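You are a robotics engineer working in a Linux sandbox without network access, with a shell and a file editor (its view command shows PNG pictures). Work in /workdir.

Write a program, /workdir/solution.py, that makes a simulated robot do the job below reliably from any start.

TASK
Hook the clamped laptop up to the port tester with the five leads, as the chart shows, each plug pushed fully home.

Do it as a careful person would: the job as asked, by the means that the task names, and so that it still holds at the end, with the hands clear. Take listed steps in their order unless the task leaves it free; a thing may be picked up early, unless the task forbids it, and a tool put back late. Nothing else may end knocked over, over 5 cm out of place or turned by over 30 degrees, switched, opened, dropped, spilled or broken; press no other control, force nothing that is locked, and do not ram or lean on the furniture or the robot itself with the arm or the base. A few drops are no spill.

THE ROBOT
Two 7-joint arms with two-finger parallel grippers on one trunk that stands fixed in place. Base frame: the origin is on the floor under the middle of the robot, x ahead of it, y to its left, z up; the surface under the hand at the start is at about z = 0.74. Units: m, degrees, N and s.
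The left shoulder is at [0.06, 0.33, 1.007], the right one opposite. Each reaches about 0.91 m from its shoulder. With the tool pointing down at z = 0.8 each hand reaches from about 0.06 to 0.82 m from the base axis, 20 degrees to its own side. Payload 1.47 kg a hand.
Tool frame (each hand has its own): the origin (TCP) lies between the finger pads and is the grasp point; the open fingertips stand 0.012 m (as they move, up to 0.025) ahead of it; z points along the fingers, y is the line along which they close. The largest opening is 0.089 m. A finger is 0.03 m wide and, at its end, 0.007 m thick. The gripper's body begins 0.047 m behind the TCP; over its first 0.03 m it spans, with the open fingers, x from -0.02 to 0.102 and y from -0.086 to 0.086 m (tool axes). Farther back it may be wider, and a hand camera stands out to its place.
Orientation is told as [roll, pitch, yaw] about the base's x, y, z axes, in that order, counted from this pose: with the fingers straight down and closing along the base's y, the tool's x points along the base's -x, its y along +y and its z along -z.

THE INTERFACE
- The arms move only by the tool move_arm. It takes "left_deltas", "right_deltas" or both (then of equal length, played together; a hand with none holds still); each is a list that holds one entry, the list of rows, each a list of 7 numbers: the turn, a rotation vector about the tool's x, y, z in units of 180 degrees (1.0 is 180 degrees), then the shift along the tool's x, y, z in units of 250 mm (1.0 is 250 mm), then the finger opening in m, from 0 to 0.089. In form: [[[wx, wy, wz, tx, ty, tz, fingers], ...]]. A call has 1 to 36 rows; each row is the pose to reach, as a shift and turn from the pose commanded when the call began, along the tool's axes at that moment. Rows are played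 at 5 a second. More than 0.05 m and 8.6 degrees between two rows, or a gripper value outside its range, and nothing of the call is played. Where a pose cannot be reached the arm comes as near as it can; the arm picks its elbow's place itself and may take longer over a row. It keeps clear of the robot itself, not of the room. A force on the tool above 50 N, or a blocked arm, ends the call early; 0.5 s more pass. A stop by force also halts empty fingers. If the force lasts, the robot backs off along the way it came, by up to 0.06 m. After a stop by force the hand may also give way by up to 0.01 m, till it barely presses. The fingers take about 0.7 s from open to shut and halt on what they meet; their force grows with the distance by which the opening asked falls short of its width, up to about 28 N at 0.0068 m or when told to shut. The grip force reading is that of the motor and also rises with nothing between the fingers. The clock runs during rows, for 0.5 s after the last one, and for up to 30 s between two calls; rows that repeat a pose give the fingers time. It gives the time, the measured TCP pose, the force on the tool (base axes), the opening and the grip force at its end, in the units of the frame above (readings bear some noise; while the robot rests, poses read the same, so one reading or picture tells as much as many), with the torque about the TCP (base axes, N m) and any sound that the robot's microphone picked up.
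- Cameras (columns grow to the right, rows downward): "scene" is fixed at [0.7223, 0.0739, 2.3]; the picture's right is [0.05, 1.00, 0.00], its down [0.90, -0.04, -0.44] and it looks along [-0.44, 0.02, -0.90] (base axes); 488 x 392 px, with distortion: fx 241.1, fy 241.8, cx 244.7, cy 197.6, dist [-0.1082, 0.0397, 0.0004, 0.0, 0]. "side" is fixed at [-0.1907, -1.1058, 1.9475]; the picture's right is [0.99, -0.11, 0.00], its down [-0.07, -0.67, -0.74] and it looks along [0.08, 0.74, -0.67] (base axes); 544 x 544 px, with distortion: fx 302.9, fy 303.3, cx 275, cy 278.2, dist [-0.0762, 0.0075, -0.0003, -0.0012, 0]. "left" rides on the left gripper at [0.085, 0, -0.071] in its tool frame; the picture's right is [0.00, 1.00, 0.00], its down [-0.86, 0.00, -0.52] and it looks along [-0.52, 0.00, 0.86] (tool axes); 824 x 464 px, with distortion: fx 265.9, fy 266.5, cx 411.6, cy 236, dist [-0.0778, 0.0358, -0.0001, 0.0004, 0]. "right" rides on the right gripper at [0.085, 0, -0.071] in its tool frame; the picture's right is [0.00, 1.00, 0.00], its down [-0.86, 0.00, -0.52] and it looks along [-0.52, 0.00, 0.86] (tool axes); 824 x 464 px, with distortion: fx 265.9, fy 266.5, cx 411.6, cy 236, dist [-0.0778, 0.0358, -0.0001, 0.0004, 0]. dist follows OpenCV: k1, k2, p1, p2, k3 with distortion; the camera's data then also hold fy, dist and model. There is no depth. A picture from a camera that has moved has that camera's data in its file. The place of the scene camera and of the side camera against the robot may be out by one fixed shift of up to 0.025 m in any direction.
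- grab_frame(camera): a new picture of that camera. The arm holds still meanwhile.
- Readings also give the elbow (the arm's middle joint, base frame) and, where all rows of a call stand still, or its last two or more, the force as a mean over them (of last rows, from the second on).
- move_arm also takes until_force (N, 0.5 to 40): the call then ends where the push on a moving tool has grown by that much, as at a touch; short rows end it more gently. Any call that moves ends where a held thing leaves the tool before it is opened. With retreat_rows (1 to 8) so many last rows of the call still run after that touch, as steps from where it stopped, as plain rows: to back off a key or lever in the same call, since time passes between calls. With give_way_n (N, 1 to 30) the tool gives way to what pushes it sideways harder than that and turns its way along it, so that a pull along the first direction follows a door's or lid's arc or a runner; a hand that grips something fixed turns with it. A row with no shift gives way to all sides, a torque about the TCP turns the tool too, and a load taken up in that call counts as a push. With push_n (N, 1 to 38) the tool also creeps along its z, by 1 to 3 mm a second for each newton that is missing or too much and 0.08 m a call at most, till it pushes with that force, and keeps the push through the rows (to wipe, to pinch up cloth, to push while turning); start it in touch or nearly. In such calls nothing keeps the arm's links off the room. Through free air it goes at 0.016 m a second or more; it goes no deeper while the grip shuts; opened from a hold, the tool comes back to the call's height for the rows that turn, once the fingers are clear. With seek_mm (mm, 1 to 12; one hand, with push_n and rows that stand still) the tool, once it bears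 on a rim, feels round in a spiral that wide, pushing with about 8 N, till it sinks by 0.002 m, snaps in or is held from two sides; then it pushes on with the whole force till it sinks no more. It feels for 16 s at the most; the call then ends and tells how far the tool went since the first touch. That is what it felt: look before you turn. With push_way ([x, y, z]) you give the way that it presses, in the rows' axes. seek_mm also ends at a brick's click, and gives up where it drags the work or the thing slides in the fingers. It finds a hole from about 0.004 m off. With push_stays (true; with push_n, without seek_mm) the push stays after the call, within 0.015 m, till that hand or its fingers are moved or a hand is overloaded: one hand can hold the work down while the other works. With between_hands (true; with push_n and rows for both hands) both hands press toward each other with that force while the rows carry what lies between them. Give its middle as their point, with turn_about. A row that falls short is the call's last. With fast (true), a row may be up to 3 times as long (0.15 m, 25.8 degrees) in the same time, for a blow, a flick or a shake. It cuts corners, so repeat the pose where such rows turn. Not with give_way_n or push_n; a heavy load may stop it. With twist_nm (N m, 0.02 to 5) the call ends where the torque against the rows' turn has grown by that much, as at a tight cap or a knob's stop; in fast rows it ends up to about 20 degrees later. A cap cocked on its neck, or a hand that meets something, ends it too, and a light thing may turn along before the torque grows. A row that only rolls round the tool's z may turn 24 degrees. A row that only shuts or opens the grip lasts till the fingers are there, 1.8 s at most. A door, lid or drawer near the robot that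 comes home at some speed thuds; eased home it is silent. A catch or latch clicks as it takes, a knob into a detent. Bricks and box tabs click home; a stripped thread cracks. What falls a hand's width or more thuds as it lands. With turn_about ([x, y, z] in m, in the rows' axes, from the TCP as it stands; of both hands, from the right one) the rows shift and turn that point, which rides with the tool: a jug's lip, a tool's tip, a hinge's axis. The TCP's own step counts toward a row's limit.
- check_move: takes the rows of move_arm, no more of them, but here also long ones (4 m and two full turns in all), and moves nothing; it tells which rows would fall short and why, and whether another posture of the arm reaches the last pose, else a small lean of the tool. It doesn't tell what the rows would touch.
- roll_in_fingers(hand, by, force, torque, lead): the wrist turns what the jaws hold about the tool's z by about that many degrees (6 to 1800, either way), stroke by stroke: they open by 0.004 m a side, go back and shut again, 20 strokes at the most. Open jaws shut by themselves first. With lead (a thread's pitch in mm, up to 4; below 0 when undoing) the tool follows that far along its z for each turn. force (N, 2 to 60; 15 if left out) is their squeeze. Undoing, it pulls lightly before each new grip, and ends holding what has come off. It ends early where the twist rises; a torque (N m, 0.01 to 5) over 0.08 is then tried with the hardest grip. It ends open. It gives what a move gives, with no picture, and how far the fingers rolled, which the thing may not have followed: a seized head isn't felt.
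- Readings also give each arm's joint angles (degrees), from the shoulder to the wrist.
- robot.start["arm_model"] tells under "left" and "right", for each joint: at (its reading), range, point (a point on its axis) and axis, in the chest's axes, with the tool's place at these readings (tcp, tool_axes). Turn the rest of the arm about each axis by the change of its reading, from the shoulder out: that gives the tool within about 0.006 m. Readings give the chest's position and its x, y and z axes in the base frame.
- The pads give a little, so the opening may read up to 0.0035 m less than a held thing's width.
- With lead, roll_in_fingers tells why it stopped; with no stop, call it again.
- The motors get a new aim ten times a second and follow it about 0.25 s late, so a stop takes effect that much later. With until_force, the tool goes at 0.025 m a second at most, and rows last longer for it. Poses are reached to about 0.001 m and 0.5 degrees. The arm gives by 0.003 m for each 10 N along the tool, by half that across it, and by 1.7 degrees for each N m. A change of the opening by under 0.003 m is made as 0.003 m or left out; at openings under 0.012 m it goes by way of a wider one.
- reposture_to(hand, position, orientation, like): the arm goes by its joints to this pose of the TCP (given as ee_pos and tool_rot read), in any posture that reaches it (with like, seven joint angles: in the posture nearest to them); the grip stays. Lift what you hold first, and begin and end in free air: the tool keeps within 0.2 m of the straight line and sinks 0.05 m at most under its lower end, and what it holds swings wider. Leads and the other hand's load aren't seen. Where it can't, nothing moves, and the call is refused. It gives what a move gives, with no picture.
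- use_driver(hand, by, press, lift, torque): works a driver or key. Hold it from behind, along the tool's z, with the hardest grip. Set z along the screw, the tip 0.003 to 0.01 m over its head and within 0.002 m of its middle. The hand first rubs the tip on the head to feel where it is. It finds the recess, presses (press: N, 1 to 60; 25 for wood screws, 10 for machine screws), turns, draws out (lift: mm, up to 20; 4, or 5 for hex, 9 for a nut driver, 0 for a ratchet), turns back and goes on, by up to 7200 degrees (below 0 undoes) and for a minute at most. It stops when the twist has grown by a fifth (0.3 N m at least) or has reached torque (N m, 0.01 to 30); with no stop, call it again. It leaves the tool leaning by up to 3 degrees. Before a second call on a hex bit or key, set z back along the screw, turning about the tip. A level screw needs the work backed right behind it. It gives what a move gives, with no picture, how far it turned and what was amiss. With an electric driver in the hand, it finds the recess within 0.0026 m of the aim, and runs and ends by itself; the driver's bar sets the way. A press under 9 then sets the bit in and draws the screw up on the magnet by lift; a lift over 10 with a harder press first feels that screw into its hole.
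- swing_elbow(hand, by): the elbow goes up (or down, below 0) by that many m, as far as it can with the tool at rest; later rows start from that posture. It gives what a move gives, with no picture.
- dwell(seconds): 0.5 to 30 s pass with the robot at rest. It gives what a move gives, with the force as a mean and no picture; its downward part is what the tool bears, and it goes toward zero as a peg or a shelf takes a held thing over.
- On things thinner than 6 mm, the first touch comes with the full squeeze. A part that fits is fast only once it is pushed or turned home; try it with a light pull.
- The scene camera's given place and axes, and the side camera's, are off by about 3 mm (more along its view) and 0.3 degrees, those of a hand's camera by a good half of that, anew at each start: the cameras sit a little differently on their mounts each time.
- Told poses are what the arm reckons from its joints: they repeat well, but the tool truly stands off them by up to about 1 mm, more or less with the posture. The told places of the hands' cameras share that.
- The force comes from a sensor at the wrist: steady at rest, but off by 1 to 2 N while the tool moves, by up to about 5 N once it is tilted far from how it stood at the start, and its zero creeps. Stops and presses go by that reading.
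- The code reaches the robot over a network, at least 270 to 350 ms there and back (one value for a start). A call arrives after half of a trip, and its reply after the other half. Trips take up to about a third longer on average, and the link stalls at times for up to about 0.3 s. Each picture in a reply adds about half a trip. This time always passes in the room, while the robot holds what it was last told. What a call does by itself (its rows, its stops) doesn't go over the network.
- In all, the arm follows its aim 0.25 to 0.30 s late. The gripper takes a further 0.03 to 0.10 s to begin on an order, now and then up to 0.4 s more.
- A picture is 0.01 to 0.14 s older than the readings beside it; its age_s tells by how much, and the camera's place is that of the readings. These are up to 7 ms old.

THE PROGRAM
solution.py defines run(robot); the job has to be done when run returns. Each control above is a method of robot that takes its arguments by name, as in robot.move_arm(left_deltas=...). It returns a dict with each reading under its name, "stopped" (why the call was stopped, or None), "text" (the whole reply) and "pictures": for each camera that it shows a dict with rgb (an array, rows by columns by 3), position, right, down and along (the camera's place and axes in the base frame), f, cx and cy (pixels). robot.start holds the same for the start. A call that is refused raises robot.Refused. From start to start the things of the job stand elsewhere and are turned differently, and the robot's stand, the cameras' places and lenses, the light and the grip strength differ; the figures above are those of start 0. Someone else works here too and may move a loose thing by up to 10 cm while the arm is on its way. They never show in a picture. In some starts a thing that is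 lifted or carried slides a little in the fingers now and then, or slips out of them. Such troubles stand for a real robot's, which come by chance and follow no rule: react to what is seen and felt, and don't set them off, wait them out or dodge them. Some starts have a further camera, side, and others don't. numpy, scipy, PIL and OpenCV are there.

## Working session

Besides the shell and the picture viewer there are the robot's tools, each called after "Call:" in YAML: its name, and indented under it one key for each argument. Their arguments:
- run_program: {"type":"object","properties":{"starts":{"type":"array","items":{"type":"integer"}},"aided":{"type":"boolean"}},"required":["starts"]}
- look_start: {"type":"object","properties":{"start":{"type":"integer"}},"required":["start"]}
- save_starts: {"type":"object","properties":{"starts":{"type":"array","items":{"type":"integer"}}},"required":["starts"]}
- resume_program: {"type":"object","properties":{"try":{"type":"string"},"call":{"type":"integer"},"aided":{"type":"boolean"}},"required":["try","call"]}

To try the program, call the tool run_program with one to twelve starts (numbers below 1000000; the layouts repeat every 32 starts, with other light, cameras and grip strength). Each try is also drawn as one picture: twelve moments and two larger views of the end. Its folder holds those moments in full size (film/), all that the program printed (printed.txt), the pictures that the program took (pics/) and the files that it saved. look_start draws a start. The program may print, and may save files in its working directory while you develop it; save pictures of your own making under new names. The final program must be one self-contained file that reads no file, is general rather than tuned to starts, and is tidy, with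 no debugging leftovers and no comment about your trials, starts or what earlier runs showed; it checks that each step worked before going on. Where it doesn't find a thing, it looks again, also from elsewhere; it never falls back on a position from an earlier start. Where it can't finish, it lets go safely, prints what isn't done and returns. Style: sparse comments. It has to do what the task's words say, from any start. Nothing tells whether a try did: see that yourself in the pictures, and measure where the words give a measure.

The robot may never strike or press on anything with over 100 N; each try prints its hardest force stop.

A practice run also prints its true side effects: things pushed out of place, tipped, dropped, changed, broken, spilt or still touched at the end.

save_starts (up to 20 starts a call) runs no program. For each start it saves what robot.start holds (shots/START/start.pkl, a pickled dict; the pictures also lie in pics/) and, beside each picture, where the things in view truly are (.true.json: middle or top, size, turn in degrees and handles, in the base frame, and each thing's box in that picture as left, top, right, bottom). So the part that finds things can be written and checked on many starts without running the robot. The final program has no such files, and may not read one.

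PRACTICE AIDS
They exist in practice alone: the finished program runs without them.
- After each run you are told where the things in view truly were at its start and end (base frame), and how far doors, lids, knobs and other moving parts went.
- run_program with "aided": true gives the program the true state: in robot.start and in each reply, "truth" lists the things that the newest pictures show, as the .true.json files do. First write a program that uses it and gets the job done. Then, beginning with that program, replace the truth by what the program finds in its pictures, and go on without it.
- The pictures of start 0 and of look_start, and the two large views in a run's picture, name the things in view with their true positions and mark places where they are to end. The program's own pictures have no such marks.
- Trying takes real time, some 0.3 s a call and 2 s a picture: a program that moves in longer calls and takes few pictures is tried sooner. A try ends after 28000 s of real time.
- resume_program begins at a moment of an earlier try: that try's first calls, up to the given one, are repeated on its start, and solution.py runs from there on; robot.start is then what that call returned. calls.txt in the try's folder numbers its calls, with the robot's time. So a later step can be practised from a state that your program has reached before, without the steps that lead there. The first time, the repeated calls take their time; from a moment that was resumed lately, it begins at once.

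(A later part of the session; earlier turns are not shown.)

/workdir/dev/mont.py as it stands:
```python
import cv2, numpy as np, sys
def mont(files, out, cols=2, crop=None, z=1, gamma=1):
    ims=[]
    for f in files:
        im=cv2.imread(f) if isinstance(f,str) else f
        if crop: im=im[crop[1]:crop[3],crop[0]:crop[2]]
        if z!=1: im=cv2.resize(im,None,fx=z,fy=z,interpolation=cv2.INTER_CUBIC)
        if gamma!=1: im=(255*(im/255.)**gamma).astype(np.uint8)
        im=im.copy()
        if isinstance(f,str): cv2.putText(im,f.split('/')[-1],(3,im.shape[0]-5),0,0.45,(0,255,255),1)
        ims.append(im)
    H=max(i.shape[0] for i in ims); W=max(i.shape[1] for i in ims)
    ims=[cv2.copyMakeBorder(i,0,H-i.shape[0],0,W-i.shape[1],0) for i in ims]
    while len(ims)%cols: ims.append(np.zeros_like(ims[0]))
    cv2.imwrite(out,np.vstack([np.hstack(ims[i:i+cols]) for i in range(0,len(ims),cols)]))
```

View /workdir/v/a.png

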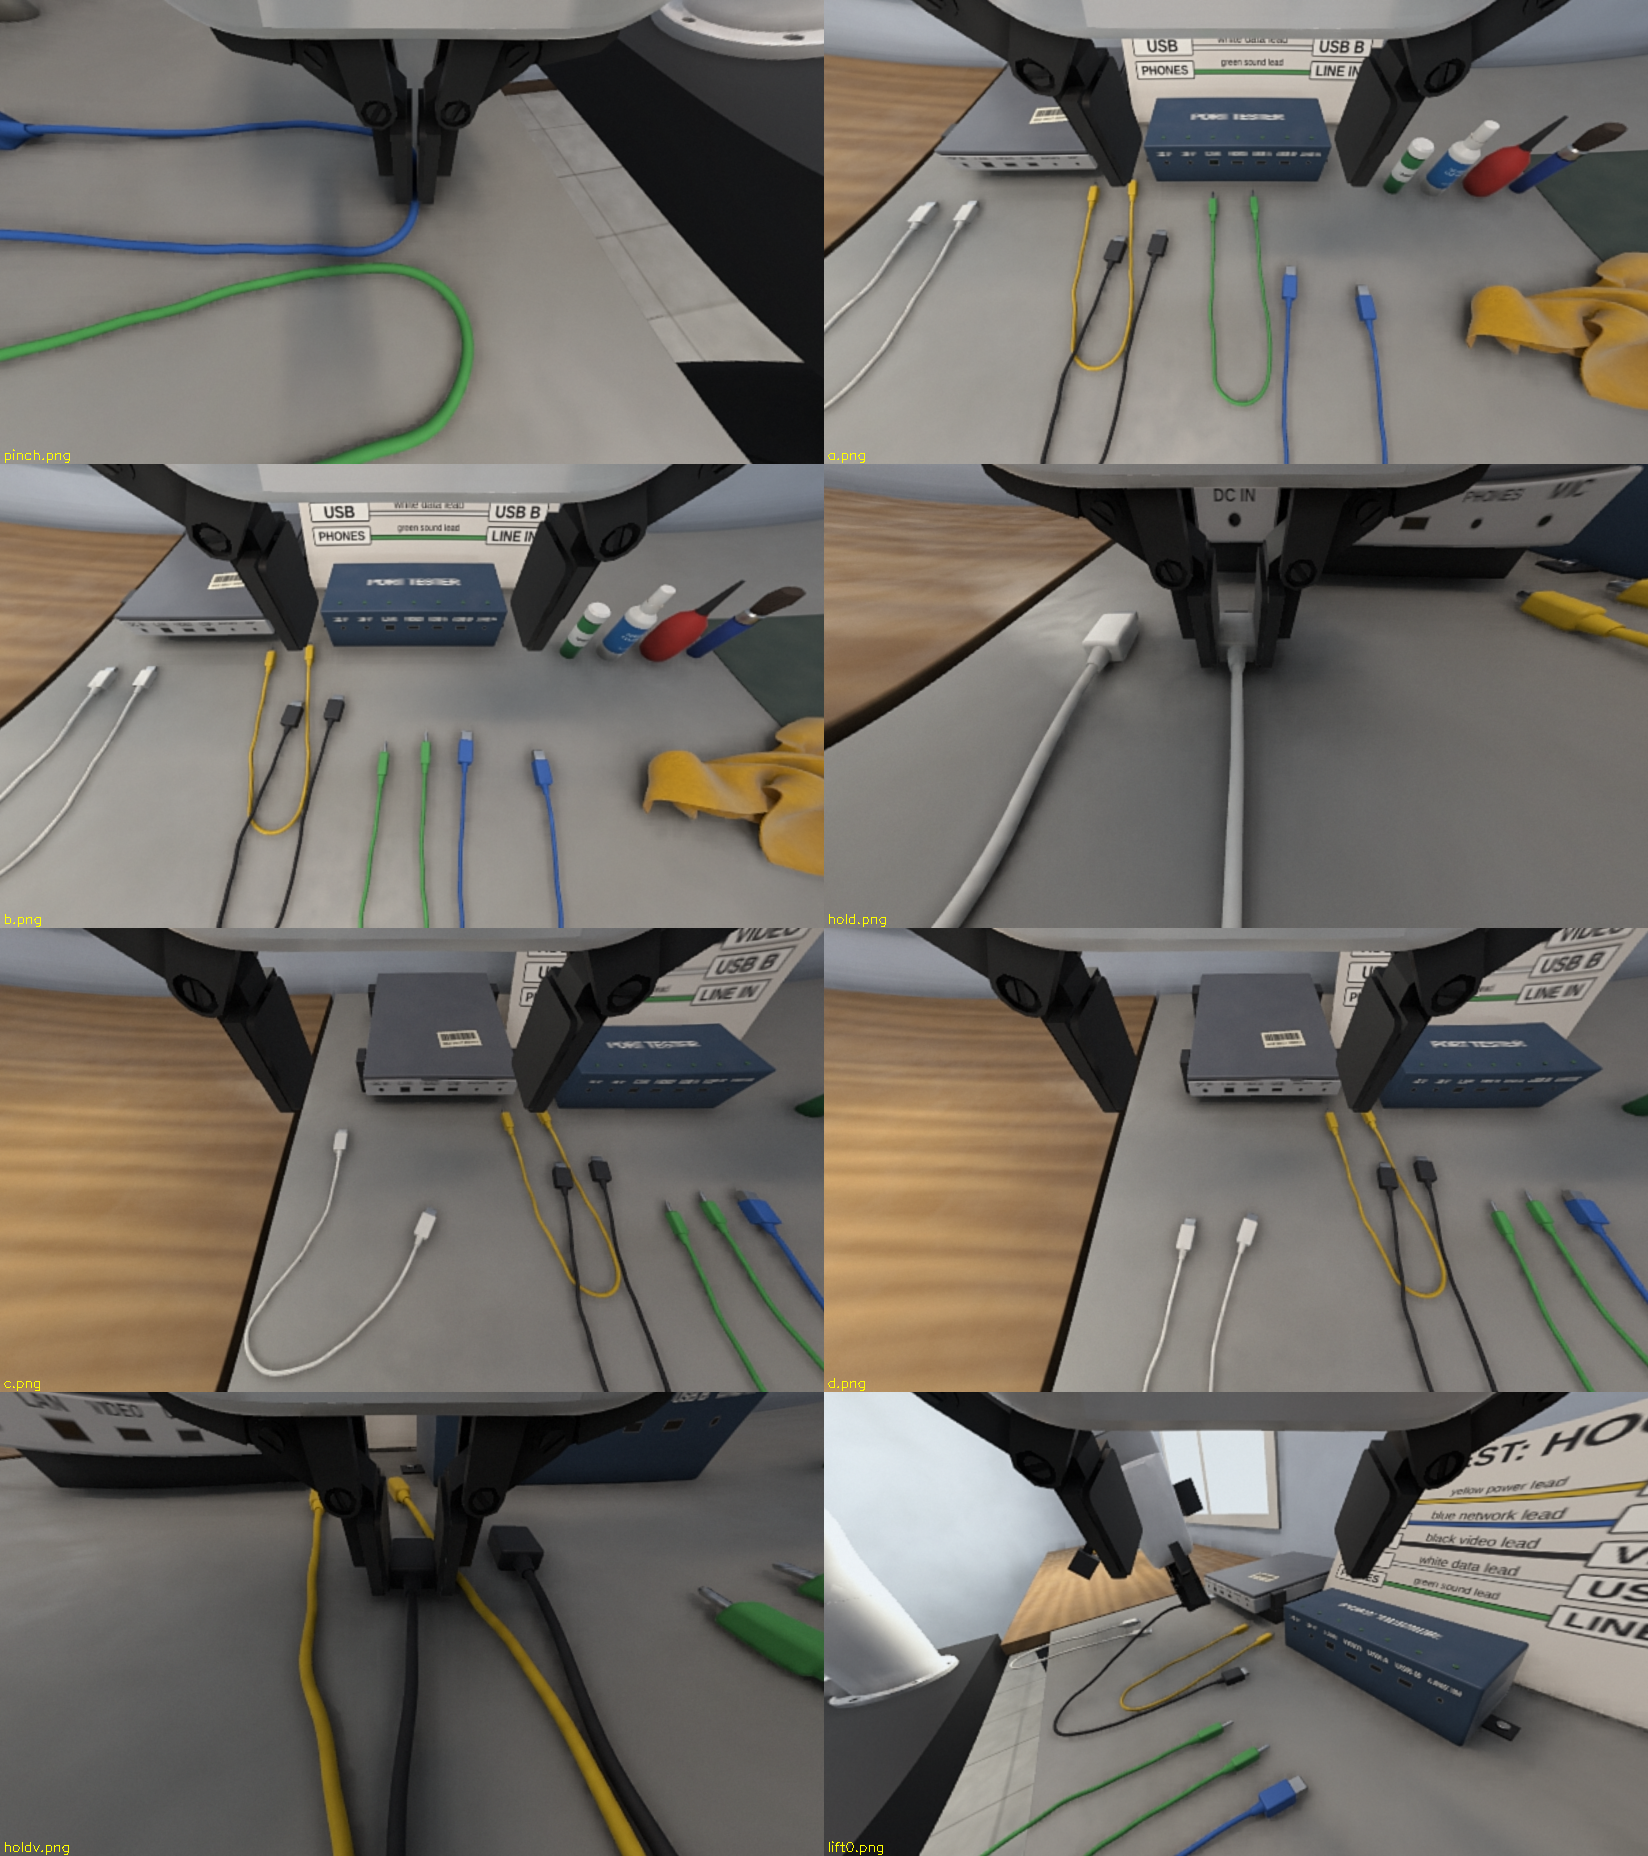

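View /workdir/v/b.png

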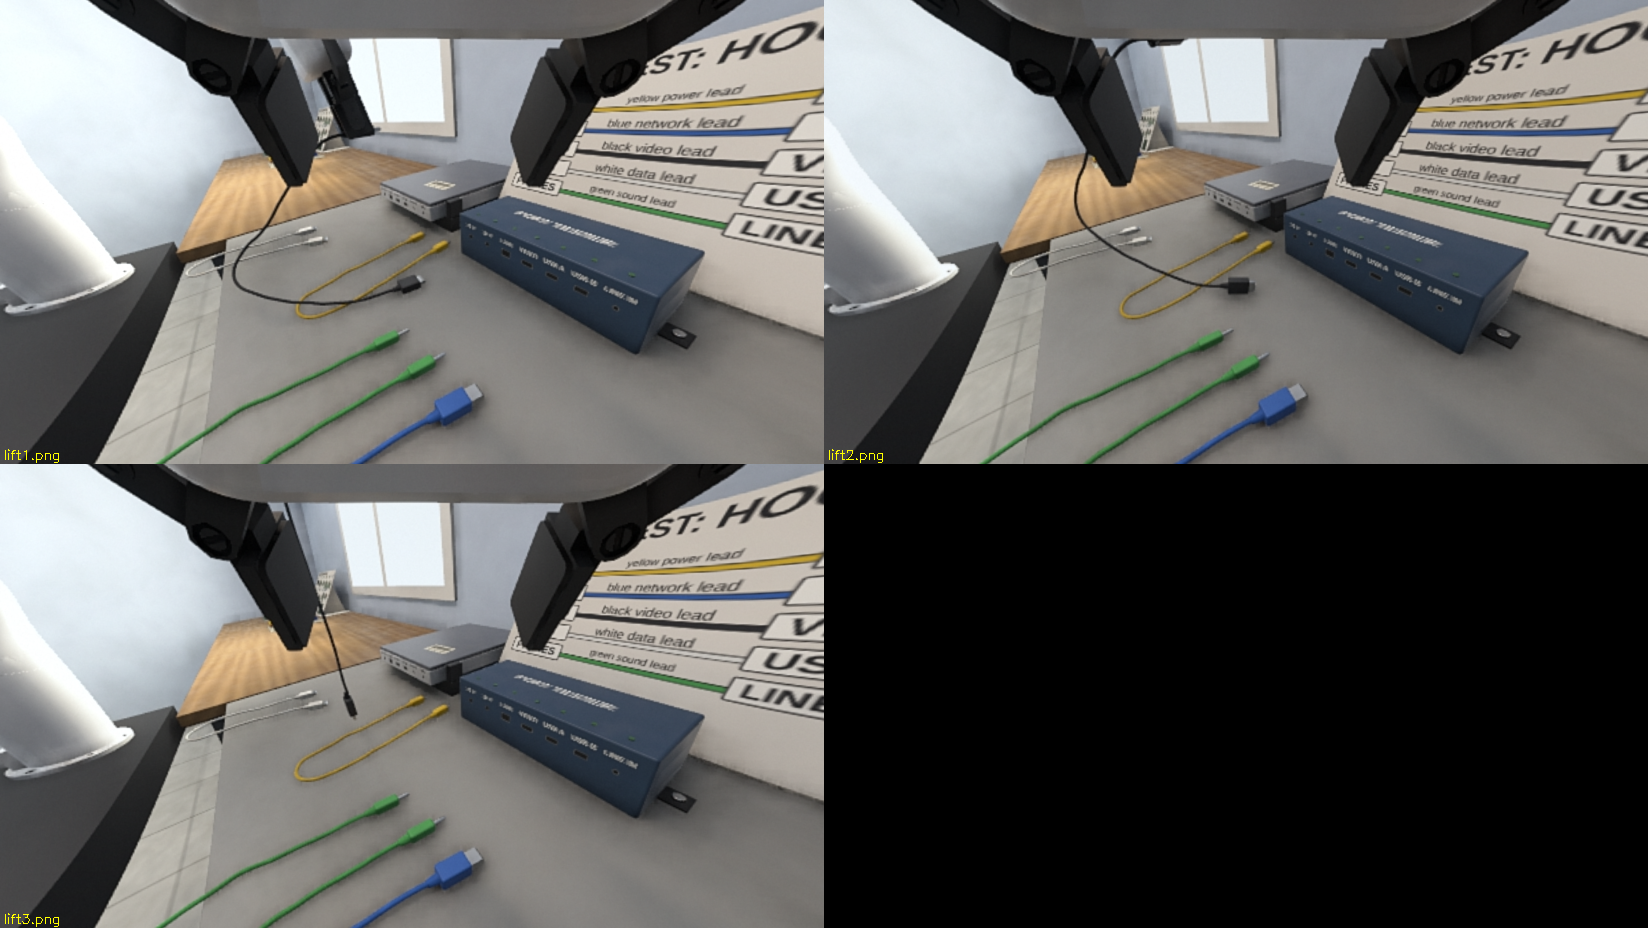

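```bash
cd /workdir; cat > dev/base.py <<'EOF'
import numpy as np, cv2, pickle
from scipy.spatial.transform import Rotation as Rot
np.set_printoptions(precision=4,suppress=True)
R0 = np.diag([-1.0, 1.0, -1.0])

def rpy(roll=0, pitch=0, yaw=0):
    return Rot.from_euler('xyz', [roll, pitch, yaw], degrees=True).as_matrix() @ R0

class Bot:
    def __init__(s, robot):
        s.r = robot
        s.last = robot.start
        s.grip = {h: (0.0 if s.last[h+'_grasp_force']>10 else min(0.089, s.last[h + '_opening'])) for h in ('left', 'right')}
        s.cmd = {h: s.pose(h) for h in s.grip}
    def pose(s, h):
        return np.array(s.last[h + '_ee_pos'], float), rpy(*s.last[h + '_tool_rot'])
    def go(s, h, p=None, R=None, g=None, step=0.04, turn=7.0, hold=0, **kw):
        p0, Ra = s.cmd[h]
        p = p0 if p is None else np.array(p, float)
        R = Ra if R is None else R
        if g is not None: s.grip[h] = g
        w = Rot.from_matrix(Ra.T @ R).as_rotvec(degrees=True)
        d = Ra.T @ (p - p0)
        n = int(max(1, np.ceil(np.linalg.norm(d) / step), np.ceil(np.linalg.norm(w) / turn)))
        if n + hold > 36:
            s.go(h, p0 + (p - p0) / 2, Ra @ Rot.from_rotvec(w / 2, degrees=True).as_matrix(), None, step, turn, **kw)
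            return s.go(h, p, R, None, step, turn, hold, **kw)
        rows = [[*(w * k / n / 180), *(d * k / n / 0.25), s.grip[h]] for k in range(1, n + 1)]
        rows += [rows[-1]] * hold
        rows = [[float(v) for v in r] for r in rows]
        s.last = r = s.r.move_arm(**{h + '_deltas': [rows]}, **kw)
        m, Rm = s.pose(h)
        if r['stopped'] and np.linalg.norm(d) > 1e-6:
            t = np.clip((m - p0) @ (p - p0) / ((p - p0) @ (p - p0)), 0, 1)
            s.cmd[h] = (p0 + t * (p - p0), Ra @ Rot.from_rotvec(w * t, degrees=True).as_matrix())
        elif 'out of reach' in r['text']:
            s.cmd[h] = (m, Rm)
        else:
            s.cmd[h] = (p, R)
        return s.last
    def snap(s, cam, name):
        r = s.r.grab_frame(camera=cam)
        pic = r['pictures'][cam]
        pickle.dump({'pic': pic, 'state': {k: v for k, v in s.last.items() if k != 'pictures'}, 'truth': r.get('truth'), 'keys': list(r)}, open(f'{name}.pkl', 'wb'))
        cv2.imwrite(f'{name}.png', np.ascontiguousarray(pic['rgb'][::-1, ::-1, ::-1]))
        return pic

def show(tag, r, h):
    print(tag, r['clock'], r[h+'_ee_pos'], r[h+'_tool_rot'], 'F', r[h+'_force'], 'M', r[h+'_moment'], r[h+'_opening'], r[h+'_grasp_force'], '|', (r['stopped'] or '')[:70])
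    std = ('clock','left_','right_','chest','left joints','right joints','stopped in')
    for l in r['text'].split('\n'):
        if not l.startswith(std): print('    |', l)

TZ=0.74
def tool(pt, yaw, pitch, lift=0.0008):
    R=rpy(0,pitch,yaw)
    tip=np.array([pt[0],pt[1],TZ+lift+0.014*abs(np.sin(np.radians(pitch)))])
    return tip-0.0258*R[:,2],R
def grab(b,h,pt,yaw,pitch,g):
    p,R=tool(pt,yaw,pitch)
    b.go(h,p+[0,0,0.08],R,g=g)
    b.go(h,p+[0,0,0.01],R)
    r=b.go(h,p,R,step=0.004,until_force=4); show('down',r,h)
    r=b.go(h,g=0); show('grip',r,h)
    return b.pose(h)
def plug(c,yaw,tip):
    a=np.radians(yaw); u=np.array([np.cos(a),np.sin(a)])
    return np.array(c)+u*((0.038+tip)/2-tip-0.017)
def over(b,h,name,y):
    b.go(h,b.pose(h)[0]+[0,0,0.05])
    b.go(h,[0.45,y,0.98],rpy(),g=0.089)
    b.snap(h,name)
EOF
cat dev/base.py > solution.py; cat >> solution.py <<'EOF'

def test(b,h,name,c,yaw,w,hh,tip,y):
    p,R=grab(b,h,plug(c,yaw,tip),yaw,-15,w+0.012)
    dz=p[2]-(TZ+hh/2)
    R=rpy(0,-15,0)
    home=np.array([0.635-0.017-0.0258*R[0,2],y,0.782+dz])
    b.go(h,p+[-0.01,0,0.06])
    b.go(h,home+[-tip-0.015,0,0.025],R)
    print(name,'home',home)
    for dy,dzz in [(0,0),(2,0),(-2,0),(3.5,0),(-3.5,0),(0,2),(0,-2),(0,3.5),(0,-3.5)]:
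        off=np.array([0,dy,dzz])*1e-3
        r=b.go(h,home+off+[-tip-0.003,0,0],R); a=b.pose(h)[0]-home
        r=b.go(h,home+off+[-0.004,0,0],R,step=0.0015,until_force=3)
        e=b.pose(h)[0]-home
        print(name,dy,dzz,'pre',np.round(a*1000,1),'post',np.round(e*1000,1),'in',round((e[0]+tip)*1000,1),r[h+'_force'],r.get('heard'),bool(r['stopped']))
        b.go(h,home+off+[-tip-0.003,0,0],R,step=0.004)
    b.go(h,home+[-tip-0.003,0,0],R)
    b.snap(h,name+'_front')
    for F in (5,9,13,17,21,25,29):
        r=b.go(h,home+[0.018,0,0],R,step=0.0012,until_force=F)
        e=b.pose(h)[0]-home
        print(name,'F',F,np.round(e*1000,1),r[h+'_tool_rot'],r[h+'_force'],r.get('heard'),bool(r['stopped']))
        if r.get('heard'): break
    b.snap(h,name+'_home')
    b.go(h,g=w+0.008)
    b.go(h,b.cmd[h][0]+[-0.005,0,0.06])
    b.snap(h,name+'_after')

def run(robot):
    b = Bot(robot)
    b.go('left', [0.45, 0.30, 0.98], rpy())
    test(b,'right','sound',(0.588,-0.173),3,0.011,0.011,0.014,-0.1177-4*0.033)
    test(b,'right','video',(0.523,-0.047),-7,0.021,0.012,0.009,-0.1177-0.033)
    test(b,'right','power',(0.607,0.062),6,0.012,0.012,0.010,-0.1177+0.033)
    over(b,'right','r',-0.25)
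    test(b,'left','data',(0.573,0.24),2,0.017,0.011,0.009,0.146)
    over(b,'left','l',0.15)
EOF
```

```text
(no output)
```

Call:
run_program:
  starts: [0]

```text
start 0: the program ran to its end; ended at 265 s after 181 calls; force stops 0; side effects: none; picture: runs/007_start0/film.png
truly, at the start (base frame, m): power lead middle [0.479, 0.014, 0.743]; power plug middle [0.607, 0.062, 0.746], turned -84.0 degrees; power plug middle [0.617, 0.005, 0.746], turned -81.0 degrees; network lead middle [0.443, -0.24, 0.743]; network plug middle [0.582, -0.24, 0.747], turned -102.0 degrees; network plug middle [0.57, -0.297, 0.747], turned -102.0 degrees; video lead middle [0.385, -0.005, 0.744]; video plug middle [0.514, 0.007, 0.746], turned -97.0 degrees; video plug middle [0.523, -0.047, 0.746], turned -97.0 degrees; data lead middle [0.438, 0.265, 0.743]; data plug middle [0.571, 0.298, 0.745], turned -88.0 degrees; data plug middle [0.573, 0.24, 0.745], turned -88.0 degrees; sound lead middle [0.45, -0.151, 0.743]; sound plug middle [0.586, -0.115, 0.745], turned -87.0 degrees; sound plug middle [0.588, -0.173, 0.745], turned -87.0 degrees
truly, at the end (base frame, m): power lead middle [0.493, -0.027, 0.753]; power plug middle [0.621, -0.084, 0.782], turned -90.0 degrees; power plug middle [0.617, 0.005, 0.746], turned -82.0 degrees; network lead middle [0.443, -0.24, 0.743]; network plug middle [0.582, -0.24, 0.747], turned -102.0 degrees; network plug middle [0.57, -0.297, 0.747], turned -102.0 degrees; video lead middle [0.46, -0.115, 0.753]; video plug middle [0.532, 0.015, 0.746], turned -58.0 degrees; video plug middle [0.62, -0.15, 0.782], turned -90.0 degrees; data lead middle [0.47, 0.195, 0.752]; data plug middle [0.572, 0.298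, 0.745], turned -75.0 degrees; data plug middle [0.62, 0.144, 0.782], turned -90.0 degrees; sound lead middle [0.473, -0.203, 0.752]; sound plug middle [0.586, -0.115, 0.745], turned -81.0 degrees; sound plug middle [0.623, -0.249, 0.782], turned -90.0 degrees; swab tube middle [0.625, -0.387, 0.784], turned -90.0 degrees
 [-0.5, -0.5, -0.3] None True
power 2 0 pre [-12.8   2.2  -0.3] post [-7.6  1.7 -0.9] in 2.4 [-0.7, -0.8, -0.2] None True
power -2 0 pre [-13.9  -2.3  -0.4] post [-8.8 -1.2 -0.5] in 1.2 [-0.5, 0.0, -0.2] None True
power 3.5 0 pre [-12.5   3.4  -0.3] post [-8.5  3.5 -0.8] in 1.5 [-0.8, -0.6, 0.0] None True
power -3.5 0 pre [-13.7  -3.   -0.3] post [-8.3 -2.9 -0.9] in 1.7 [-1.0, -0.1, -0.1] None True
power 0 2 pre [-13.2  -0.2   1.5] post [-8.7 -0.4  0.6] in 1.3 [-1.3, -0.7, -0.7] None True
power 0 -2 pre [-13.    0.   -3.2] post [-8.1 -0.1 -2.6] in 1.9 [-0.6, -0.4, -0.1] None True
power 0 3.5 pre [-12.7   0.1   2.5] post [-8.3 -0.3  0. ] in 1.7 [-2.0, -0.2, -1.9] None True
power 0 -3.5 pre [-13.2   0.3  -5.1] post [-8.2  0.2 -5.4] in 1.8 [-0.7, -0.5, -0.1] None True
power F 5 [-8.6  0.1 -0.2] [-0.1, -14.9, 0.1] [-4.4, -1.7, 3.6] None True
power F 9 [-4.7 -0.1  0.1] [-0.2, -14.7, 0.1] [-1.5, -1.1, 1.9] None True
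power F 13 [-4.1 -0.2 -0.1] [0.0, -15.0, 0.0] [-1.7, -1.2, 2.4] None True
power F 17 [ 1.2 -0.1  0.2] [-0.3, -14.7, -0.1] [-2.2, -1.2, 3.0] snap True
down 202.6 [0.5649, 0.2401, 0.7703] [0.0, -15.1, 2.0] F [0.0, -0.1, 0.4] M [0.01, 0.02, 0.0] 0.0283 0.0 | 
grip 203.9 [0.5645, 0.2392, 0.7703] [0.0, -15.1, 2.0] F [0.1, 0.0, 0.3] M [-0.01, 0.03, -0.01] 0.0171 28.0 | 
data home [0.6113 0.146  0.8068]
data 0 0 pre [-10.9  -0.2   0.9] post [-8.1  0.1  0.2] in 0.9 [-0.6, 0.1, 0.2] None True
data 2 0 pre [-12.1   1.5   0.2] post [-8.2  2.2  0.1] in 0.8 [-0.1, 0.2, 0.0] None True
data -2 0 pre [-12.4  -1.7   0.2] post [-7.6 -2.5  0.1] in 1.4 [-1.2, 0.1, 0.3] None True
data 3.5 0 pre [-11.2   3.4   0.4] post [-8.2  3.5 -0.1] in 0.8 [-1.0, 0.0, 0.1] None True
data -3.5 0 pre [-12.3  -3.4   0.1] post [-8.3 -3.8 -0.2] in 0.7 [-0.6, 0.1, 0.0] None True
data 0 2 pre [-11.9  -0.4   2.8] post [-8.4 -0.1  2.8] in 0.6 [-0.5, 0.2, 0.1] None True
data 0 -2 pre [-11.4   0.1  -1.4] post [-8.4 -0.3 -1.8] in 0.6 [-0.8, 0.2, 0.2] None True
data 0 3.5 pre [-12.3   0.2   3.6] post [-8.3  0.   4.7] in 0.7 [-0.6, 0.3, 0.1] None True
data 0 -3.5 pre [-12.    0.   -2.8] post [-8.2  0.  -3.4] in 0.8 [-0.7, 0.0, 0.1] None True
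data F 5 [-8.3  0.  -0.2] [0.0, -14.7, 0.2] [-0.6, 0.0, 0.1] None True
data F 9 [-8.3 -0.5  0.2] [0.1, -14.7, 0.2] [-0.8, -0.6, 0.1] None True
data F 13 [-7.9  0.6 -0.1] [0.4, -14.5, 0.3] [-0.6, 0.5, 0.3] None True
data F 17 [-8.2 -0.2 -0.6] [0.2, -14.4, -0.1] [0.4, -0.3, 0.1] None True
data F 21 [ 0.9 -1.5  0.7] [0.2, -14.5, -0.2] [-1.0, -1.7, -0.4] snap True
```

```bash
cd /workdir; cat runs/007*/printed.txt
```

```text
down 7.8 [0.5768, -0.1741, 0.7697] [-0.1, -14.9, 3.2] F [-0.3, -0.4, 0.1] M [0.07, -0.04, 0.02] 0.0227 0.1 | 
grip 9.0 [0.5763, -0.1731, 0.7694] [-0.1, -14.9, 3.2] F [-0.2, -0.7, 0.6] M [0.07, -0.02, 0.01] 0.0112 27.8 | 
sound home [ 0.6113 -0.2497  0.8059]
sound 0 0 pre [-16.2   1.1   1. ] post [-11.9  -0.1  -0. ] in 2.1 [-0.5, -0.6, 0.0] None True
sound 2 0 pre [-17.7   2.   -0.1] post [-13.9   1.4  -0.6] in 0.1 [-0.5, -0.8, -0.1] None True
sound -2 0 pre [-17.3  -1.6  -0.8] post [-13.1  -1.   -0.2] in 0.9 [-0.8, -0.1, 0.3] None True
sound 3.5 0 pre [-17.2   2.8  -0.4] post [-14.5   3.7  -0.9] in -0.5 [-0.6, -0.3, -0.1] None True
sound -3.5 0 pre [-16.5  -2.4   0.1] post [-14.3  -3.7  -0.5] in -0.3 [-0.3, -0.4, -0.4] None True
sound 0 2 pre [-16.7   0.    1.8] post [-11.6  -0.4   0.4] in 2.4 [-1.0, -0.4, -2.4] None True
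sound 0 -2 pre [-16.2   0.2  -1.7] post [-14.1   0.2  -1.9] in -0.1 [-0.2, -0.6, -0.2] None True
sound 0 3.5 pre [-17.3   0.1   3.3] post [-14.1   0.1   3. ] in -0.1 [-0.5, -0.6, -0.1] None True
sound 0 -3.5 pre [-16.7   0.3  -3.9] post [-14.4   0.3  -3.7] in -0.4 [-0.6, -0.5, -0.3] None True
sound F 5 [-8.8 -0.2 -0. ] [-0.2, -15.1, 0.2] [1.7, -0.5, -0.9] None True
sound F 9 [-5.8  0.   0.1] [-0.2, -14.9, 0.2] [-0.2, -0.4, -0.4] None True
sound F 13 [-2.9  0.   0.2] [-0.2, -14.7, 0.2] [1.6, -0.4, -1.4] None True
sound F 17 [-0.3 -0.1  0.2] [-0.2, -14.7, 0.1] [-1.1, -0.2, 0.3] snap True
down 67.6 [0.5143, -0.0459, 0.7699] [0.1, -15.2, -7.1] F [-0.3, -0.6, -0.1] M [0.09, -0.05, 0.02] 0.0328 0.1 | 
grip 68.8 [0.5142, -0.0459, 0.7697] [0.1, -15.2, -7.1] F [-0.3, -0.5, -0.1] M [0.07, -0.05, 0.02] 0.0213 27.8 | 
video home [ 0.6113 -0.1507  0.8057]
video 0 0 pre [-11.2   0.3   0.7] post [-7.3  0.4 -0.3] in 1.7 [-0.6, -0.2, -0.6] None True
video 2 0 pre [-11.9   2.2   0.4] post [-8.6  2.1 -0.3] in 0.4 [-0.7, -0.5, -0.4] None True
video -2 0 pre [-11.7  -1.6  -0.2] post [-8.9 -2.1 -0.2] in 0.1 [-0.7, -0.4, -0.5] None True
video 3.5 0 pre [-11.5   3.2  -0.1] post [-8.7  3.8 -0.4] in 0.3 [-0.6, -0.6, -0.5] None True
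video -3.5 0 pre [-12.1  -3.4   0.5] post [-8.7 -3.8 -0.2] in 0.3 [-0.5, -0.7, -0.8] None True
video 0 2 pre [-12.    0.1   1.7] post [-9.2 -0.1  0.9] in -0.2 [-0.8, -0.7, -1.2] None True
video 0 -2 pre [-11.1   0.2  -2.5] post [-8.6  0.2 -2.8] in 0.4 [-0.8, -0.7, -0.3] None True
video 0 3.5 pre [-11.9   0.1   3.4] post [-8.6  0.2  3.1] in 0.4 [-0.6, -0.6, -0.4] None True
video 0 -3.5 pre [-12.3   0.5  -3.5] post [-8.8  0.  -4.6] in 0.2 [-0.8, -0.4, -0.6] None True
video F 5 [-6.8  0.2 -0. ] [0.0, -15.0, 0.0] [-0.4, -0.5, -0.4] None True
video F 9 [-5.5  0.1  0.1] [0.0, -15.0, -0.1] [1.4, -0.3, -1.7] None True
video F 13 [-4.3  0.1  0.3] [-0.2, -14.6, 0.0] [0.5, -0.7, -0.1] None True
video F 17 [-3.8  0.1  0.3] [-0.2, -14.7, 0.0] [-0.2, -0.9, 0.2] None True
video F 21 [0.5 0.2 0.4] [-0.2, -14.5, 0.0] [-1.3, -0.8, 0.4] snap True
down 131.1 [0.5983, 0.0614, 0.7694] [0.0, -15.0, 5.9] F [-0.5, -0.5, -0.2] M [0.07, -0.08, 0.03] 0.0241 0.0 | 
grip 132.4 [0.5983, 0.0615, 0.7696] [0.0, -15.0, 5.9] F [-0.6, -0.5, 0.4] M [0.06, -0.09, 0.02] 0.012 27.7 | 
power home [ 0.6113 -0.0847  0.8056]
power 0 0 pre [-12.9   0.2  -0.1] post [-8.4 -0.4 -0.4] in 1.6 [-0.5, -0.5, -0.3] None True
power 2 0 pre [-12.8   2.2  -0.3] post [-7.6  1.7 -0.9] in 2.4 [-0.7, -0.8, -0.2] None True
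power -2 0 pre [-13.9  -2.3  -0.4] post [-8.8 -1.2 -0.5] in 1.2 [-0.5, 0.0, -0.2] None True
power 3.5 0 pre [-12.5   3.4  -0.3] post [-8.5  3.5 -0.8] in 1.5 [-0.8, -0.6, 0.0] None True
power -3.5 0 pre [-13.7  -3.   -0.3] post [-8.3 -2.9 -0.9] in 1.7 [-1.0, -0.1, -0.1] None True
power 0 2 pre [-13.2  -0.2   1.5] post [-8.7 -0.4  0.6] in 1.3 [-1.3, -0.7, -0.7] None True
power 0 -2 pre [-13.    0.   -3.2] post [-8.1 -0.1 -2.6] in 1.9 [-0.6, -0.4, -0.1] None True
power 0 3.5 pre [-12.7   0.1   2.5] post [-8.3 -0.3  0. ] in 1.7 [-2.0, -0.2, -1.9] None True
power 0 -3.5 pre [-13.2   0.3  -5.1] post [-8.2  0.2 -5.4] in 1.8 [-0.7, -0.5, -0.1] None True
power F 5 [-8.6  0.1 -0.2] [-0.1, -14.9, 0.1] [-4.4, -1.7, 3.6] None True
power F 9 [-4.7 -0.1  0.1] [-0.2, -14.7, 0.1] [-1.5, -1.1, 1.9] None True
power F 13 [-4.1 -0.2 -0.1] [0.0, -15.0, 0.0] [-1.7, -1.2, 2.4] None True
power F 17 [ 1.2 -0.1  0.2] [-0.3, -14.7, -0.1] [-2.2, -1.2, 3.0] snap True
down 202.6 [0.5649, 0.2401, 0.7703] [0.0, -15.1, 2.0] F [0.0, -0.1, 0.4] M [0.01, 0.02, 0.0] 0.0283 0.0 | 
grip 203.9 [0.5645, 0.2392, 0.7703] [0.0, -15.1, 2.0] F [0.1, 0.0, 0.3] M [-0.01, 0.03, -0.01] 0.0171 28.0 | 
data home [0.6113 0.146  0.8068]
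data 0 0 pre [-10.9  -0.2   0.9] post [-8.1  0.1  0.2] in 0.9 [-0.6, 0.1, 0.2] None True
data 2 0 pre [-12.1   1.5   0.2] post [-8.2  2.2  0.1] in 0.8 [-0.1, 0.2, 0.0] None True
data -2 0 pre [-12.4  -1.7   0.2] post [-7.6 -2.5  0.1] in 1.4 [-1.2, 0.1, 0.3] None True
data 3.5 0 pre [-11.2   3.4   0.4] post [-8.2  3.5 -0.1] in 0.8 [-1.0, 0.0, 0.1] None True
data -3.5 0 pre [-12.3  -3.4   0.1] post [-8.3 -3.8 -0.2] in 0.7 [-0.6, 0.1, 0.0] None True
data 0 2 pre [-11.9  -0.4   2.8] post [-8.4 -0.1  2.8] in 0.6 [-0.5, 0.2, 0.1] None True
data 0 -2 pre [-11.4   0.1  -1.4] post [-8.4 -0.3 -1.8] in 0.6 [-0.8, 0.2, 0.2] None True
data 0 3.5 pre [-12.3   0.2   3.6] post [-8.3  0.   4.7] in 0.7 [-0.6, 0.3, 0.1] None True
data 0 -3.5 pre [-12.    0.   -2.8] post [-8.2  0.  -3.4] in 0.8 [-0.7, 0.0, 0.1] None True
data F 5 [-8.3  0.  -0.2] [0.0, -14.7, 0.2] [-0.6, 0.0, 0.1] None True
data F 9 [-8.3 -0.5  0.2] [0.1, -14.7, 0.2] [-0.8, -0.6, 0.1] None True
data F 13 [-7.9  0.6 -0.1] [0.4, -14.5, 0.3] [-0.6, 0.5, 0.3] None True
data F 17 [-8.2 -0.2 -0.6] [0.2, -14.4, -0.1] [0.4, -0.3, 0.1] None True
data F 21 [ 0.9 -1.5  0.7] [0.2, -14.5, -0.2] [-1.0, -1.7, -0.4] snap True
```

```bash
cd /workdir; cat >> dev/base.py <<'EOF'

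def both(b, tl, tr, step=0.02, turn=6.0):
    T={'left':tl,'right':tr}; D={}
    for h,(p,R) in T.items():
        p0,Ra=b.cmd[h]
        D[h]=(Rot.from_matrix(Ra.T @ R).as_rotvec(degrees=True), Ra.T @ (np.array(p) - p0))
    n=int(max(max(np.ceil(np.linalg.norm(d)/step),np.ceil(np.linalg.norm(w)/turn),1) for w,d in D.values()))
    kw={h+'_deltas':[[[float(v) for v in [*(w*k/n/180),*(d*k/n/0.25),b.grip[h]]] for k in range(1,n+1)]] for h,(w,d) in D.items()}
    b.last=b.r.move_arm(**kw)
    for h,(p,R) in T.items(): b.cmd[h]=(np.array(p,float),R)
    return b.last
EOF
cat dev/base.py > solution.py; cat >> solution.py <<'EOF'

def truth(b,cam,name,near):
    r=b.r.grab_frame(camera=cam)
    T=[t for t in r['truth'] if t['name']==name+' plug']
    t=min(T,key=lambda t:np.linalg.norm(np.array(t['centre'][:2])-near))
    print(t)
    return t['centre'][:2], (t['yaw']+90+180)%360-180

def lead(b,name,cl,cr,yaw,w,hh,tip,yl,yr):
    R=rpy(0,-15,0)
    pl,Rl=grab(b,'left',plug(cl,yaw,tip),yaw,-15,w+0.012)
    dl=pl[2]-(TZ+hh/2)
    b.go('left',pl+[-0.01,0,0.04],step=0.02)
    b.go('left',pl+[-0.02,0.14,0.06],R,step=0.02)
    b.go('right',[cr[0]-0.03,cr[1]-0.03,0.86],R)
    b.snap('right',name+'_second')
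    cr,yaw=truth(b,'right',name,cr)
    pr,Rr=grab(b,'right',plug(cr,yaw,tip),yaw,-15,w+0.012)
    dr=pr[2]-(TZ+hh/2)
    b.go('right',pr+[-0.01,0,0.06],R,step=0.02)
    x=0.635-0.017-0.0258*R[0,2]
    H={'left':np.array([x,yl,0.782+dl]),'right':np.array([x,yr,0.782+dr])}
    r=both(b,(H['left']+[-0.04,0,0.04],R),(H['right']+[-0.04,0,0.04],R)); show('both',r,'left'); show('both',r,'right')
    r=both(b,(H['left']+[-tip-0.004,0,0],R),(H['right']+[-tip-0.004,0,0],R)); show('both',r,'left'); show('both',r,'right')
    for h in H:
        b.snap(h,name+'_front_'+h)
        r=b.go(h,H[h]+[0.016,0,0],R,step=0.0016,until_force=26); show('push',r,h)
        print(np.round((b.pose(h)[0]-H[h])*1000,1))
        b.go(h,g=w+0.008)
        b.go(h,b.cmd[h][0]+[-0.005,0,0.07])
    both(b,([0.45,0.2,0.98],rpy(0,10,0)),([0.45,-0.2,0.98],rpy(0,10,0)),step=0.04)
    b.snap('left',name+'_top')
    b.go('right',[0.50,-0.33,0.82],rpy(0,-25,60),g=0.089)
    b.snap('right',name+'_side')
    b.go('right',[0.45,-0.3,0.95],rpy())

def run(robot):
    b = Bot(robot)
    b.go('right', [0.45, -0.30, 0.98], rpy())
    lead(b,'video',(0.514,0.007),(0.523,-0.047),-7,0.021,0.012,0.009,0.177,-0.1507)
    lead(b,'sound',(0.586,-0.115),(0.588,-0.173),3,0.011,0.011,0.014,0.111,-0.2497)
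EOF
```

```text
(no output)
```

Call:
run_program:
  starts: [0]
  aided: true

```text
start 0: the program ran to its end; ended at 99 s after 59 calls; force stops 0; side effects: none; picture: runs/008_start0/film.png
truly, at the start (base frame, m): power lead middle [0.479, 0.014, 0.743]; power plug middle [0.607, 0.062, 0.746], turned -84.0 degrees; power plug middle [0.617, 0.005, 0.746], turned -81.0 degrees; network lead middle [0.443, -0.24, 0.743]; network plug middle [0.582, -0.24, 0.747], turned -102.0 degrees; network plug middle [0.57, -0.297, 0.747], turned -102.0 degrees; video lead middle [0.385, -0.005, 0.744]; video plug middle [0.514, 0.007, 0.746], turned -97.0 degrees; video plug middle [0.523, -0.047, 0.746], turned -97.0 degrees; data lead middle [0.438, 0.265, 0.743]; data plug middle [0.571, 0.298, 0.745], turned -88.0 degrees; data plug middle [0.573, 0.24, 0.745], turned -88.0 degrees; sound lead middle [0.45, -0.151, 0.743]; sound plug middle [0.586, -0.115, 0.745], turned -87.0 degrees; sound plug middle [0.588, -0.173, 0.745], turned -87.0 degrees
truly, at the end (base frame, m): power lead middle [0.479, 0.016, 0.743]; power plug middle [0.607, 0.062, 0.746], turned -84.0 degrees; power plug middle [0.617, 0.005, 0.746], turned -81.0 degrees; network lead middle [0.443, -0.24, 0.743]; network plug middle [0.582, -0.24, 0.747], turned -102.0 degrees; network plug middle [0.57, -0.297, 0.747], turned -102.0 degrees; video lead middle [0.515, 0.047, 0.754]; video plug middle [0.62, 0.176, 0.782], turned -90.0 degrees; video plug middle [0.615, -0.127, 0.746], turned -141.0 degrees; data lead middle [0.438, 0.265, 0.743]; data plug middle [0.571, 0.298, 0.745], turned -88.0 degrees; data plug middle [0.573, 0.24, 0.745], turned -88.0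 degrees; sound lead middle [0.531, -0.068, 0.76]; sound plug middle [0.623, 0.11, 0.782], turned -90.0 degrees; sound plug middle [0.623, -0.249, 0.782], turned -90.0 degrees; swab tube middle [0.625, -0.387, 0.784], turned -90.0 degrees
 M [0.08, -0.03, 0.02] 0.0328 0.0 | 
grip 20.9 [0.5142, -0.0458, 0.7699] [-0.1, -14.8, -7.0] F [-0.3, -0.4, 0.2] M [0.06, -0.03, 0.02] 0.0213 28.3 | 
both 24.9 [0.5714, 0.1773, 0.8463] [0.2, -14.9, -0.1] F [-0.1, -0.1, -0.2] M [0.0, -0.02, 0.0] 0.0213 28.4 | 
both 24.9 [0.5716, -0.1512, 0.8461] [0.0, -15.0, -0.2] F [0.1, -0.6, -0.1] M [0.08, 0.03, 0.01] 0.0207 28.0 | 
both 27.1 [0.598, 0.1768, 0.8063] [0.3, -14.9, -0.1] F [0.1, -0.1, -0.2] M [0.02, 0.02, 0.01] 0.0213 27.7 | 
both 27.1 [0.5984, -0.1509, 0.8064] [-0.1, -15.0, -0.1] F [-0.2, -0.5, -0.3] M [0.08, -0.03, 0.02] 0.0207 28.1 | 
push 31.8 [0.6115, 0.1769, 0.8065] [0.6, -14.4, -0.1] F [-4.8, 1.3, 2.9] M [0.01, -0.03, 0.04] 0.0207 28.0 | stopped in row 17 (left hand): the force on the tool changed by as muc
    | heard: snap
[ 0.2 -0.1  0.4]
push 39.6 [0.6119, -0.1503, 0.8058] [-0.4, -14.2, -0.2] F [-3.5, -1.1, 0.3] M [0.09, 0.02, 0.0] 0.0207 28.3 | stopped in row 18 (right hand): the force on the tool changed by as mu
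    | heard: snap
[ 0.6  0.4 -0.1]
down 56.2 [0.5746, -0.1158, 0.7692] [0.0, -14.8, 3.1] F [-0.2, 0.6, 1.1] M [-0.07, 0.03, -0.02] 0.0227 0.0 | 
grip 57.5 [0.5745, -0.1157, 0.7692] [0.0, -14.8, 3.1] F [-0.1, 0.4, 0.3] M [-0.05, 0.0, -0.01] 0.0112 28.4 | 
{'name': 'sound plug', 'centre': [0.589, -0.173, 0.745], 'size': [0.011, 0.011, 0.052], 'yaw': -97.0, 'tilt': 90, 'foot_top_z': [0.74, 0.751]}
down 68.5 [0.5768, -0.1726, 0.7689] [-0.3, -14.8, -6.5] F [-0.2, -0.6, -0.1] M [0.08, -0.04, 0.03] 0.0232 0.1 | 
    | heard: pop
grip 69.7 [0.577, -0.1725, 0.7689] [-0.3, -14.8, -7.1] F [-0.3, -0.5, -0.1] M [0.08, -0.03, 0.02] 0.0112 27.5 | 
both 73.3 [0.5713, 0.1106, 0.8455] [-0.1, -14.9, 0.2] F [0.0, -0.4, -0.5] M [0.05, -0.01, 0.0] 0.0109 27.8 | 
both 73.3 [0.5708, -0.25, 0.8456] [-0.4, -14.9, 0.2] F [0.0, -0.6, -0.2] M [0.08, -0.01, 0.02] 0.0112 27.5 | 
both 74.8 [0.5934, 0.1107, 0.8062] [-0.1, -15.0, 0.2] F [0.3, -0.1, 0.2] M [0.0, 0.05, 0.01] 0.0109 27.8 | 
both 74.8 [0.5936, -0.2504, 0.8054] [-0.5, -14.9, 0.2] F [-0.4, -0.2, -0.3] M [0.06, -0.05, 0.01] 0.0112 27.9 | 
push 80.1 [0.6119, 0.1109, 0.8056] [0.5, -14.4, 0.1] F [-3.8, 1.0, 1.4] M [0.0, 0.02, 0.02] 0.0112 27.9 | stopped in row 20 (left hand): the force on the tool changed by as muc
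    | heard: snap
[ 0.6 -0.1 -0.1]
push 88.4 [0.6099, -0.2492, 0.8054] [-0.8, -14.1, 0.4] F [-3.7, -0.8, 0.3] M [0.11, 0.01, 0.01] 0.0109 27.7 | stopped in row 19 (right hand): the force on the tool changed by as mu
    | heard: snap
[-1.4  0.5 -0. ]
```

```bash
cd /workdir; cat runs/008*/printed.txt;  python -c "
import sys,glob; sys.path.insert(0,'dev')
from mont import *
d=glob.glob('runs/008*')[0]+'/'
mont([d+n+'.png' for n in 'video_second video_front_left video_top video_side sound_second sound_front_left sound_top sound_side'.split()],'v/a.png')
"
```

```text
down 7.1 [0.5051, 0.0084, 0.7703] [0.0, -15.0, -7.0] F [-0.1, 0.4, 1.0] M [-0.03, -0.01, 0.0] 0.0328 0.0 | stopped in row 3 (left hand): the force on the tool changed by as much
grip 8.5 [0.5049, 0.0084, 0.7701] [0.0, -15.0, -7.0] F [-0.2, -0.1, 0.0] M [0.01, -0.06, 0.0] 0.0213 27.6 | 
{'name': 'video plug', 'centre': [0.523, -0.047, 0.746], 'size': [0.021, 0.012, 0.047], 'yaw': -97.0, 'tilt': 90, 'foot_top_z': [0.74, 0.752]}
down 19.6 [0.5142, -0.0458, 0.7697] [-0.1, -14.8, -7.0] F [-0.2, -0.5, 0.1] M [0.08, -0.03, 0.02] 0.0328 0.0 | 
grip 20.9 [0.5142, -0.0458, 0.7699] [-0.1, -14.8, -7.0] F [-0.3, -0.4, 0.2] M [0.06, -0.03, 0.02] 0.0213 28.3 | 
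both 24.9 [0.5714, 0.1773, 0.8463] [0.2, -14.9, -0.1] F [-0.1, -0.1, -0.2] M [0.0, -0.02, 0.0] 0.0213 28.4 | 
both 24.9 [0.5716, -0.1512, 0.8461] [0.0, -15.0, -0.2] F [0.1, -0.6, -0.1] M [0.08, 0.03, 0.01] 0.0207 28.0 | 
both 27.1 [0.598, 0.1768, 0.8063] [0.3, -14.9, -0.1] F [0.1, -0.1, -0.2] M [0.02, 0.02, 0.01] 0.0213 27.7 | 
both 27.1 [0.5984, -0.1509, 0.8064] [-0.1, -15.0, -0.1] F [-0.2, -0.5, -0.3] M [0.08, -0.03, 0.02] 0.0207 28.1 | 
push 31.8 [0.6115, 0.1769, 0.8065] [0.6, -14.4, -0.1] F [-4.8, 1.3, 2.9] M [0.01, -0.03, 0.04] 0.0207 28.0 | stopped in row 17 (left hand): the force on the tool changed by as muc
    | heard: snap
[ 0.2 -0.1  0.4]
push 39.6 [0.6119, -0.1503, 0.8058] [-0.4, -14.2, -0.2] F [-3.5, -1.1, 0.3] M [0.09, 0.02, 0.0] 0.0207 28.3 | stopped in row 18 (right hand): the force on the tool changed by as mu
    | heard: snap
[ 0.6  0.4 -0.1]
down 56.2 [0.5746, -0.1158, 0.7692] [0.0, -14.8, 3.1] F [-0.2, 0.6, 1.1] M [-0.07, 0.03, -0.02] 0.0227 0.0 | 
grip 57.5 [0.5745, -0.1157, 0.7692] [0.0, -14.8, 3.1] F [-0.1, 0.4, 0.3] M [-0.05, 0.0, -0.01] 0.0112 28.4 | 
{'name': 'sound plug', 'centre': [0.589, -0.173, 0.745], 'size': [0.011, 0.011, 0.052], 'yaw': -97.0, 'tilt': 90, 'foot_top_z': [0.74, 0.751]}
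down 68.5 [0.5768, -0.1726, 0.7689] [-0.3, -14.8, -6.5] F [-0.2, -0.6, -0.1] M [0.08, -0.04, 0.03] 0.0232 0.1 | 
    | heard: pop
grip 69.7 [0.577, -0.1725, 0.7689] [-0.3, -14.8, -7.1] F [-0.3, -0.5, -0.1] M [0.08, -0.03, 0.02] 0.0112 27.5 | 
both 73.3 [0.5713, 0.1106, 0.8455] [-0.1, -14.9, 0.2] F [0.0, -0.4, -0.5] M [0.05, -0.01, 0.0] 0.0109 27.8 | 
both 73.3 [0.5708, -0.25, 0.8456] [-0.4, -14.9, 0.2] F [0.0, -0.6, -0.2] M [0.08, -0.01, 0.02] 0.0112 27.5 | 
both 74.8 [0.5934, 0.1107, 0.8062] [-0.1, -15.0, 0.2] F [0.3, -0.1, 0.2] M [0.0, 0.05, 0.01] 0.0109 27.8 | 
both 74.8 [0.5936, -0.2504, 0.8054] [-0.5, -14.9, 0.2] F [-0.4, -0.2, -0.3] M [0.06, -0.05, 0.01] 0.0112 27.9 | 
push 80.1 [0.6119, 0.1109, 0.8056] [0.5, -14.4, 0.1] F [-3.8, 1.0, 1.4] M [0.0, 0.02, 0.02] 0.0112 27.9 | stopped in row 20 (left hand): the force on the tool changed by as muc
    | heard: snap
[ 0.6 -0.1 -0.1]
push 88.4 [0.6099, -0.2492, 0.8054] [-0.8, -14.1, 0.4] F [-3.7, -0.8, 0.3] M [0.11, 0.01, 0.01] 0.0109 27.7 | stopped in row 19 (right hand): the force on the tool changed by as mu
    | heard: snap
[-1.4  0.5 -0. ]
```

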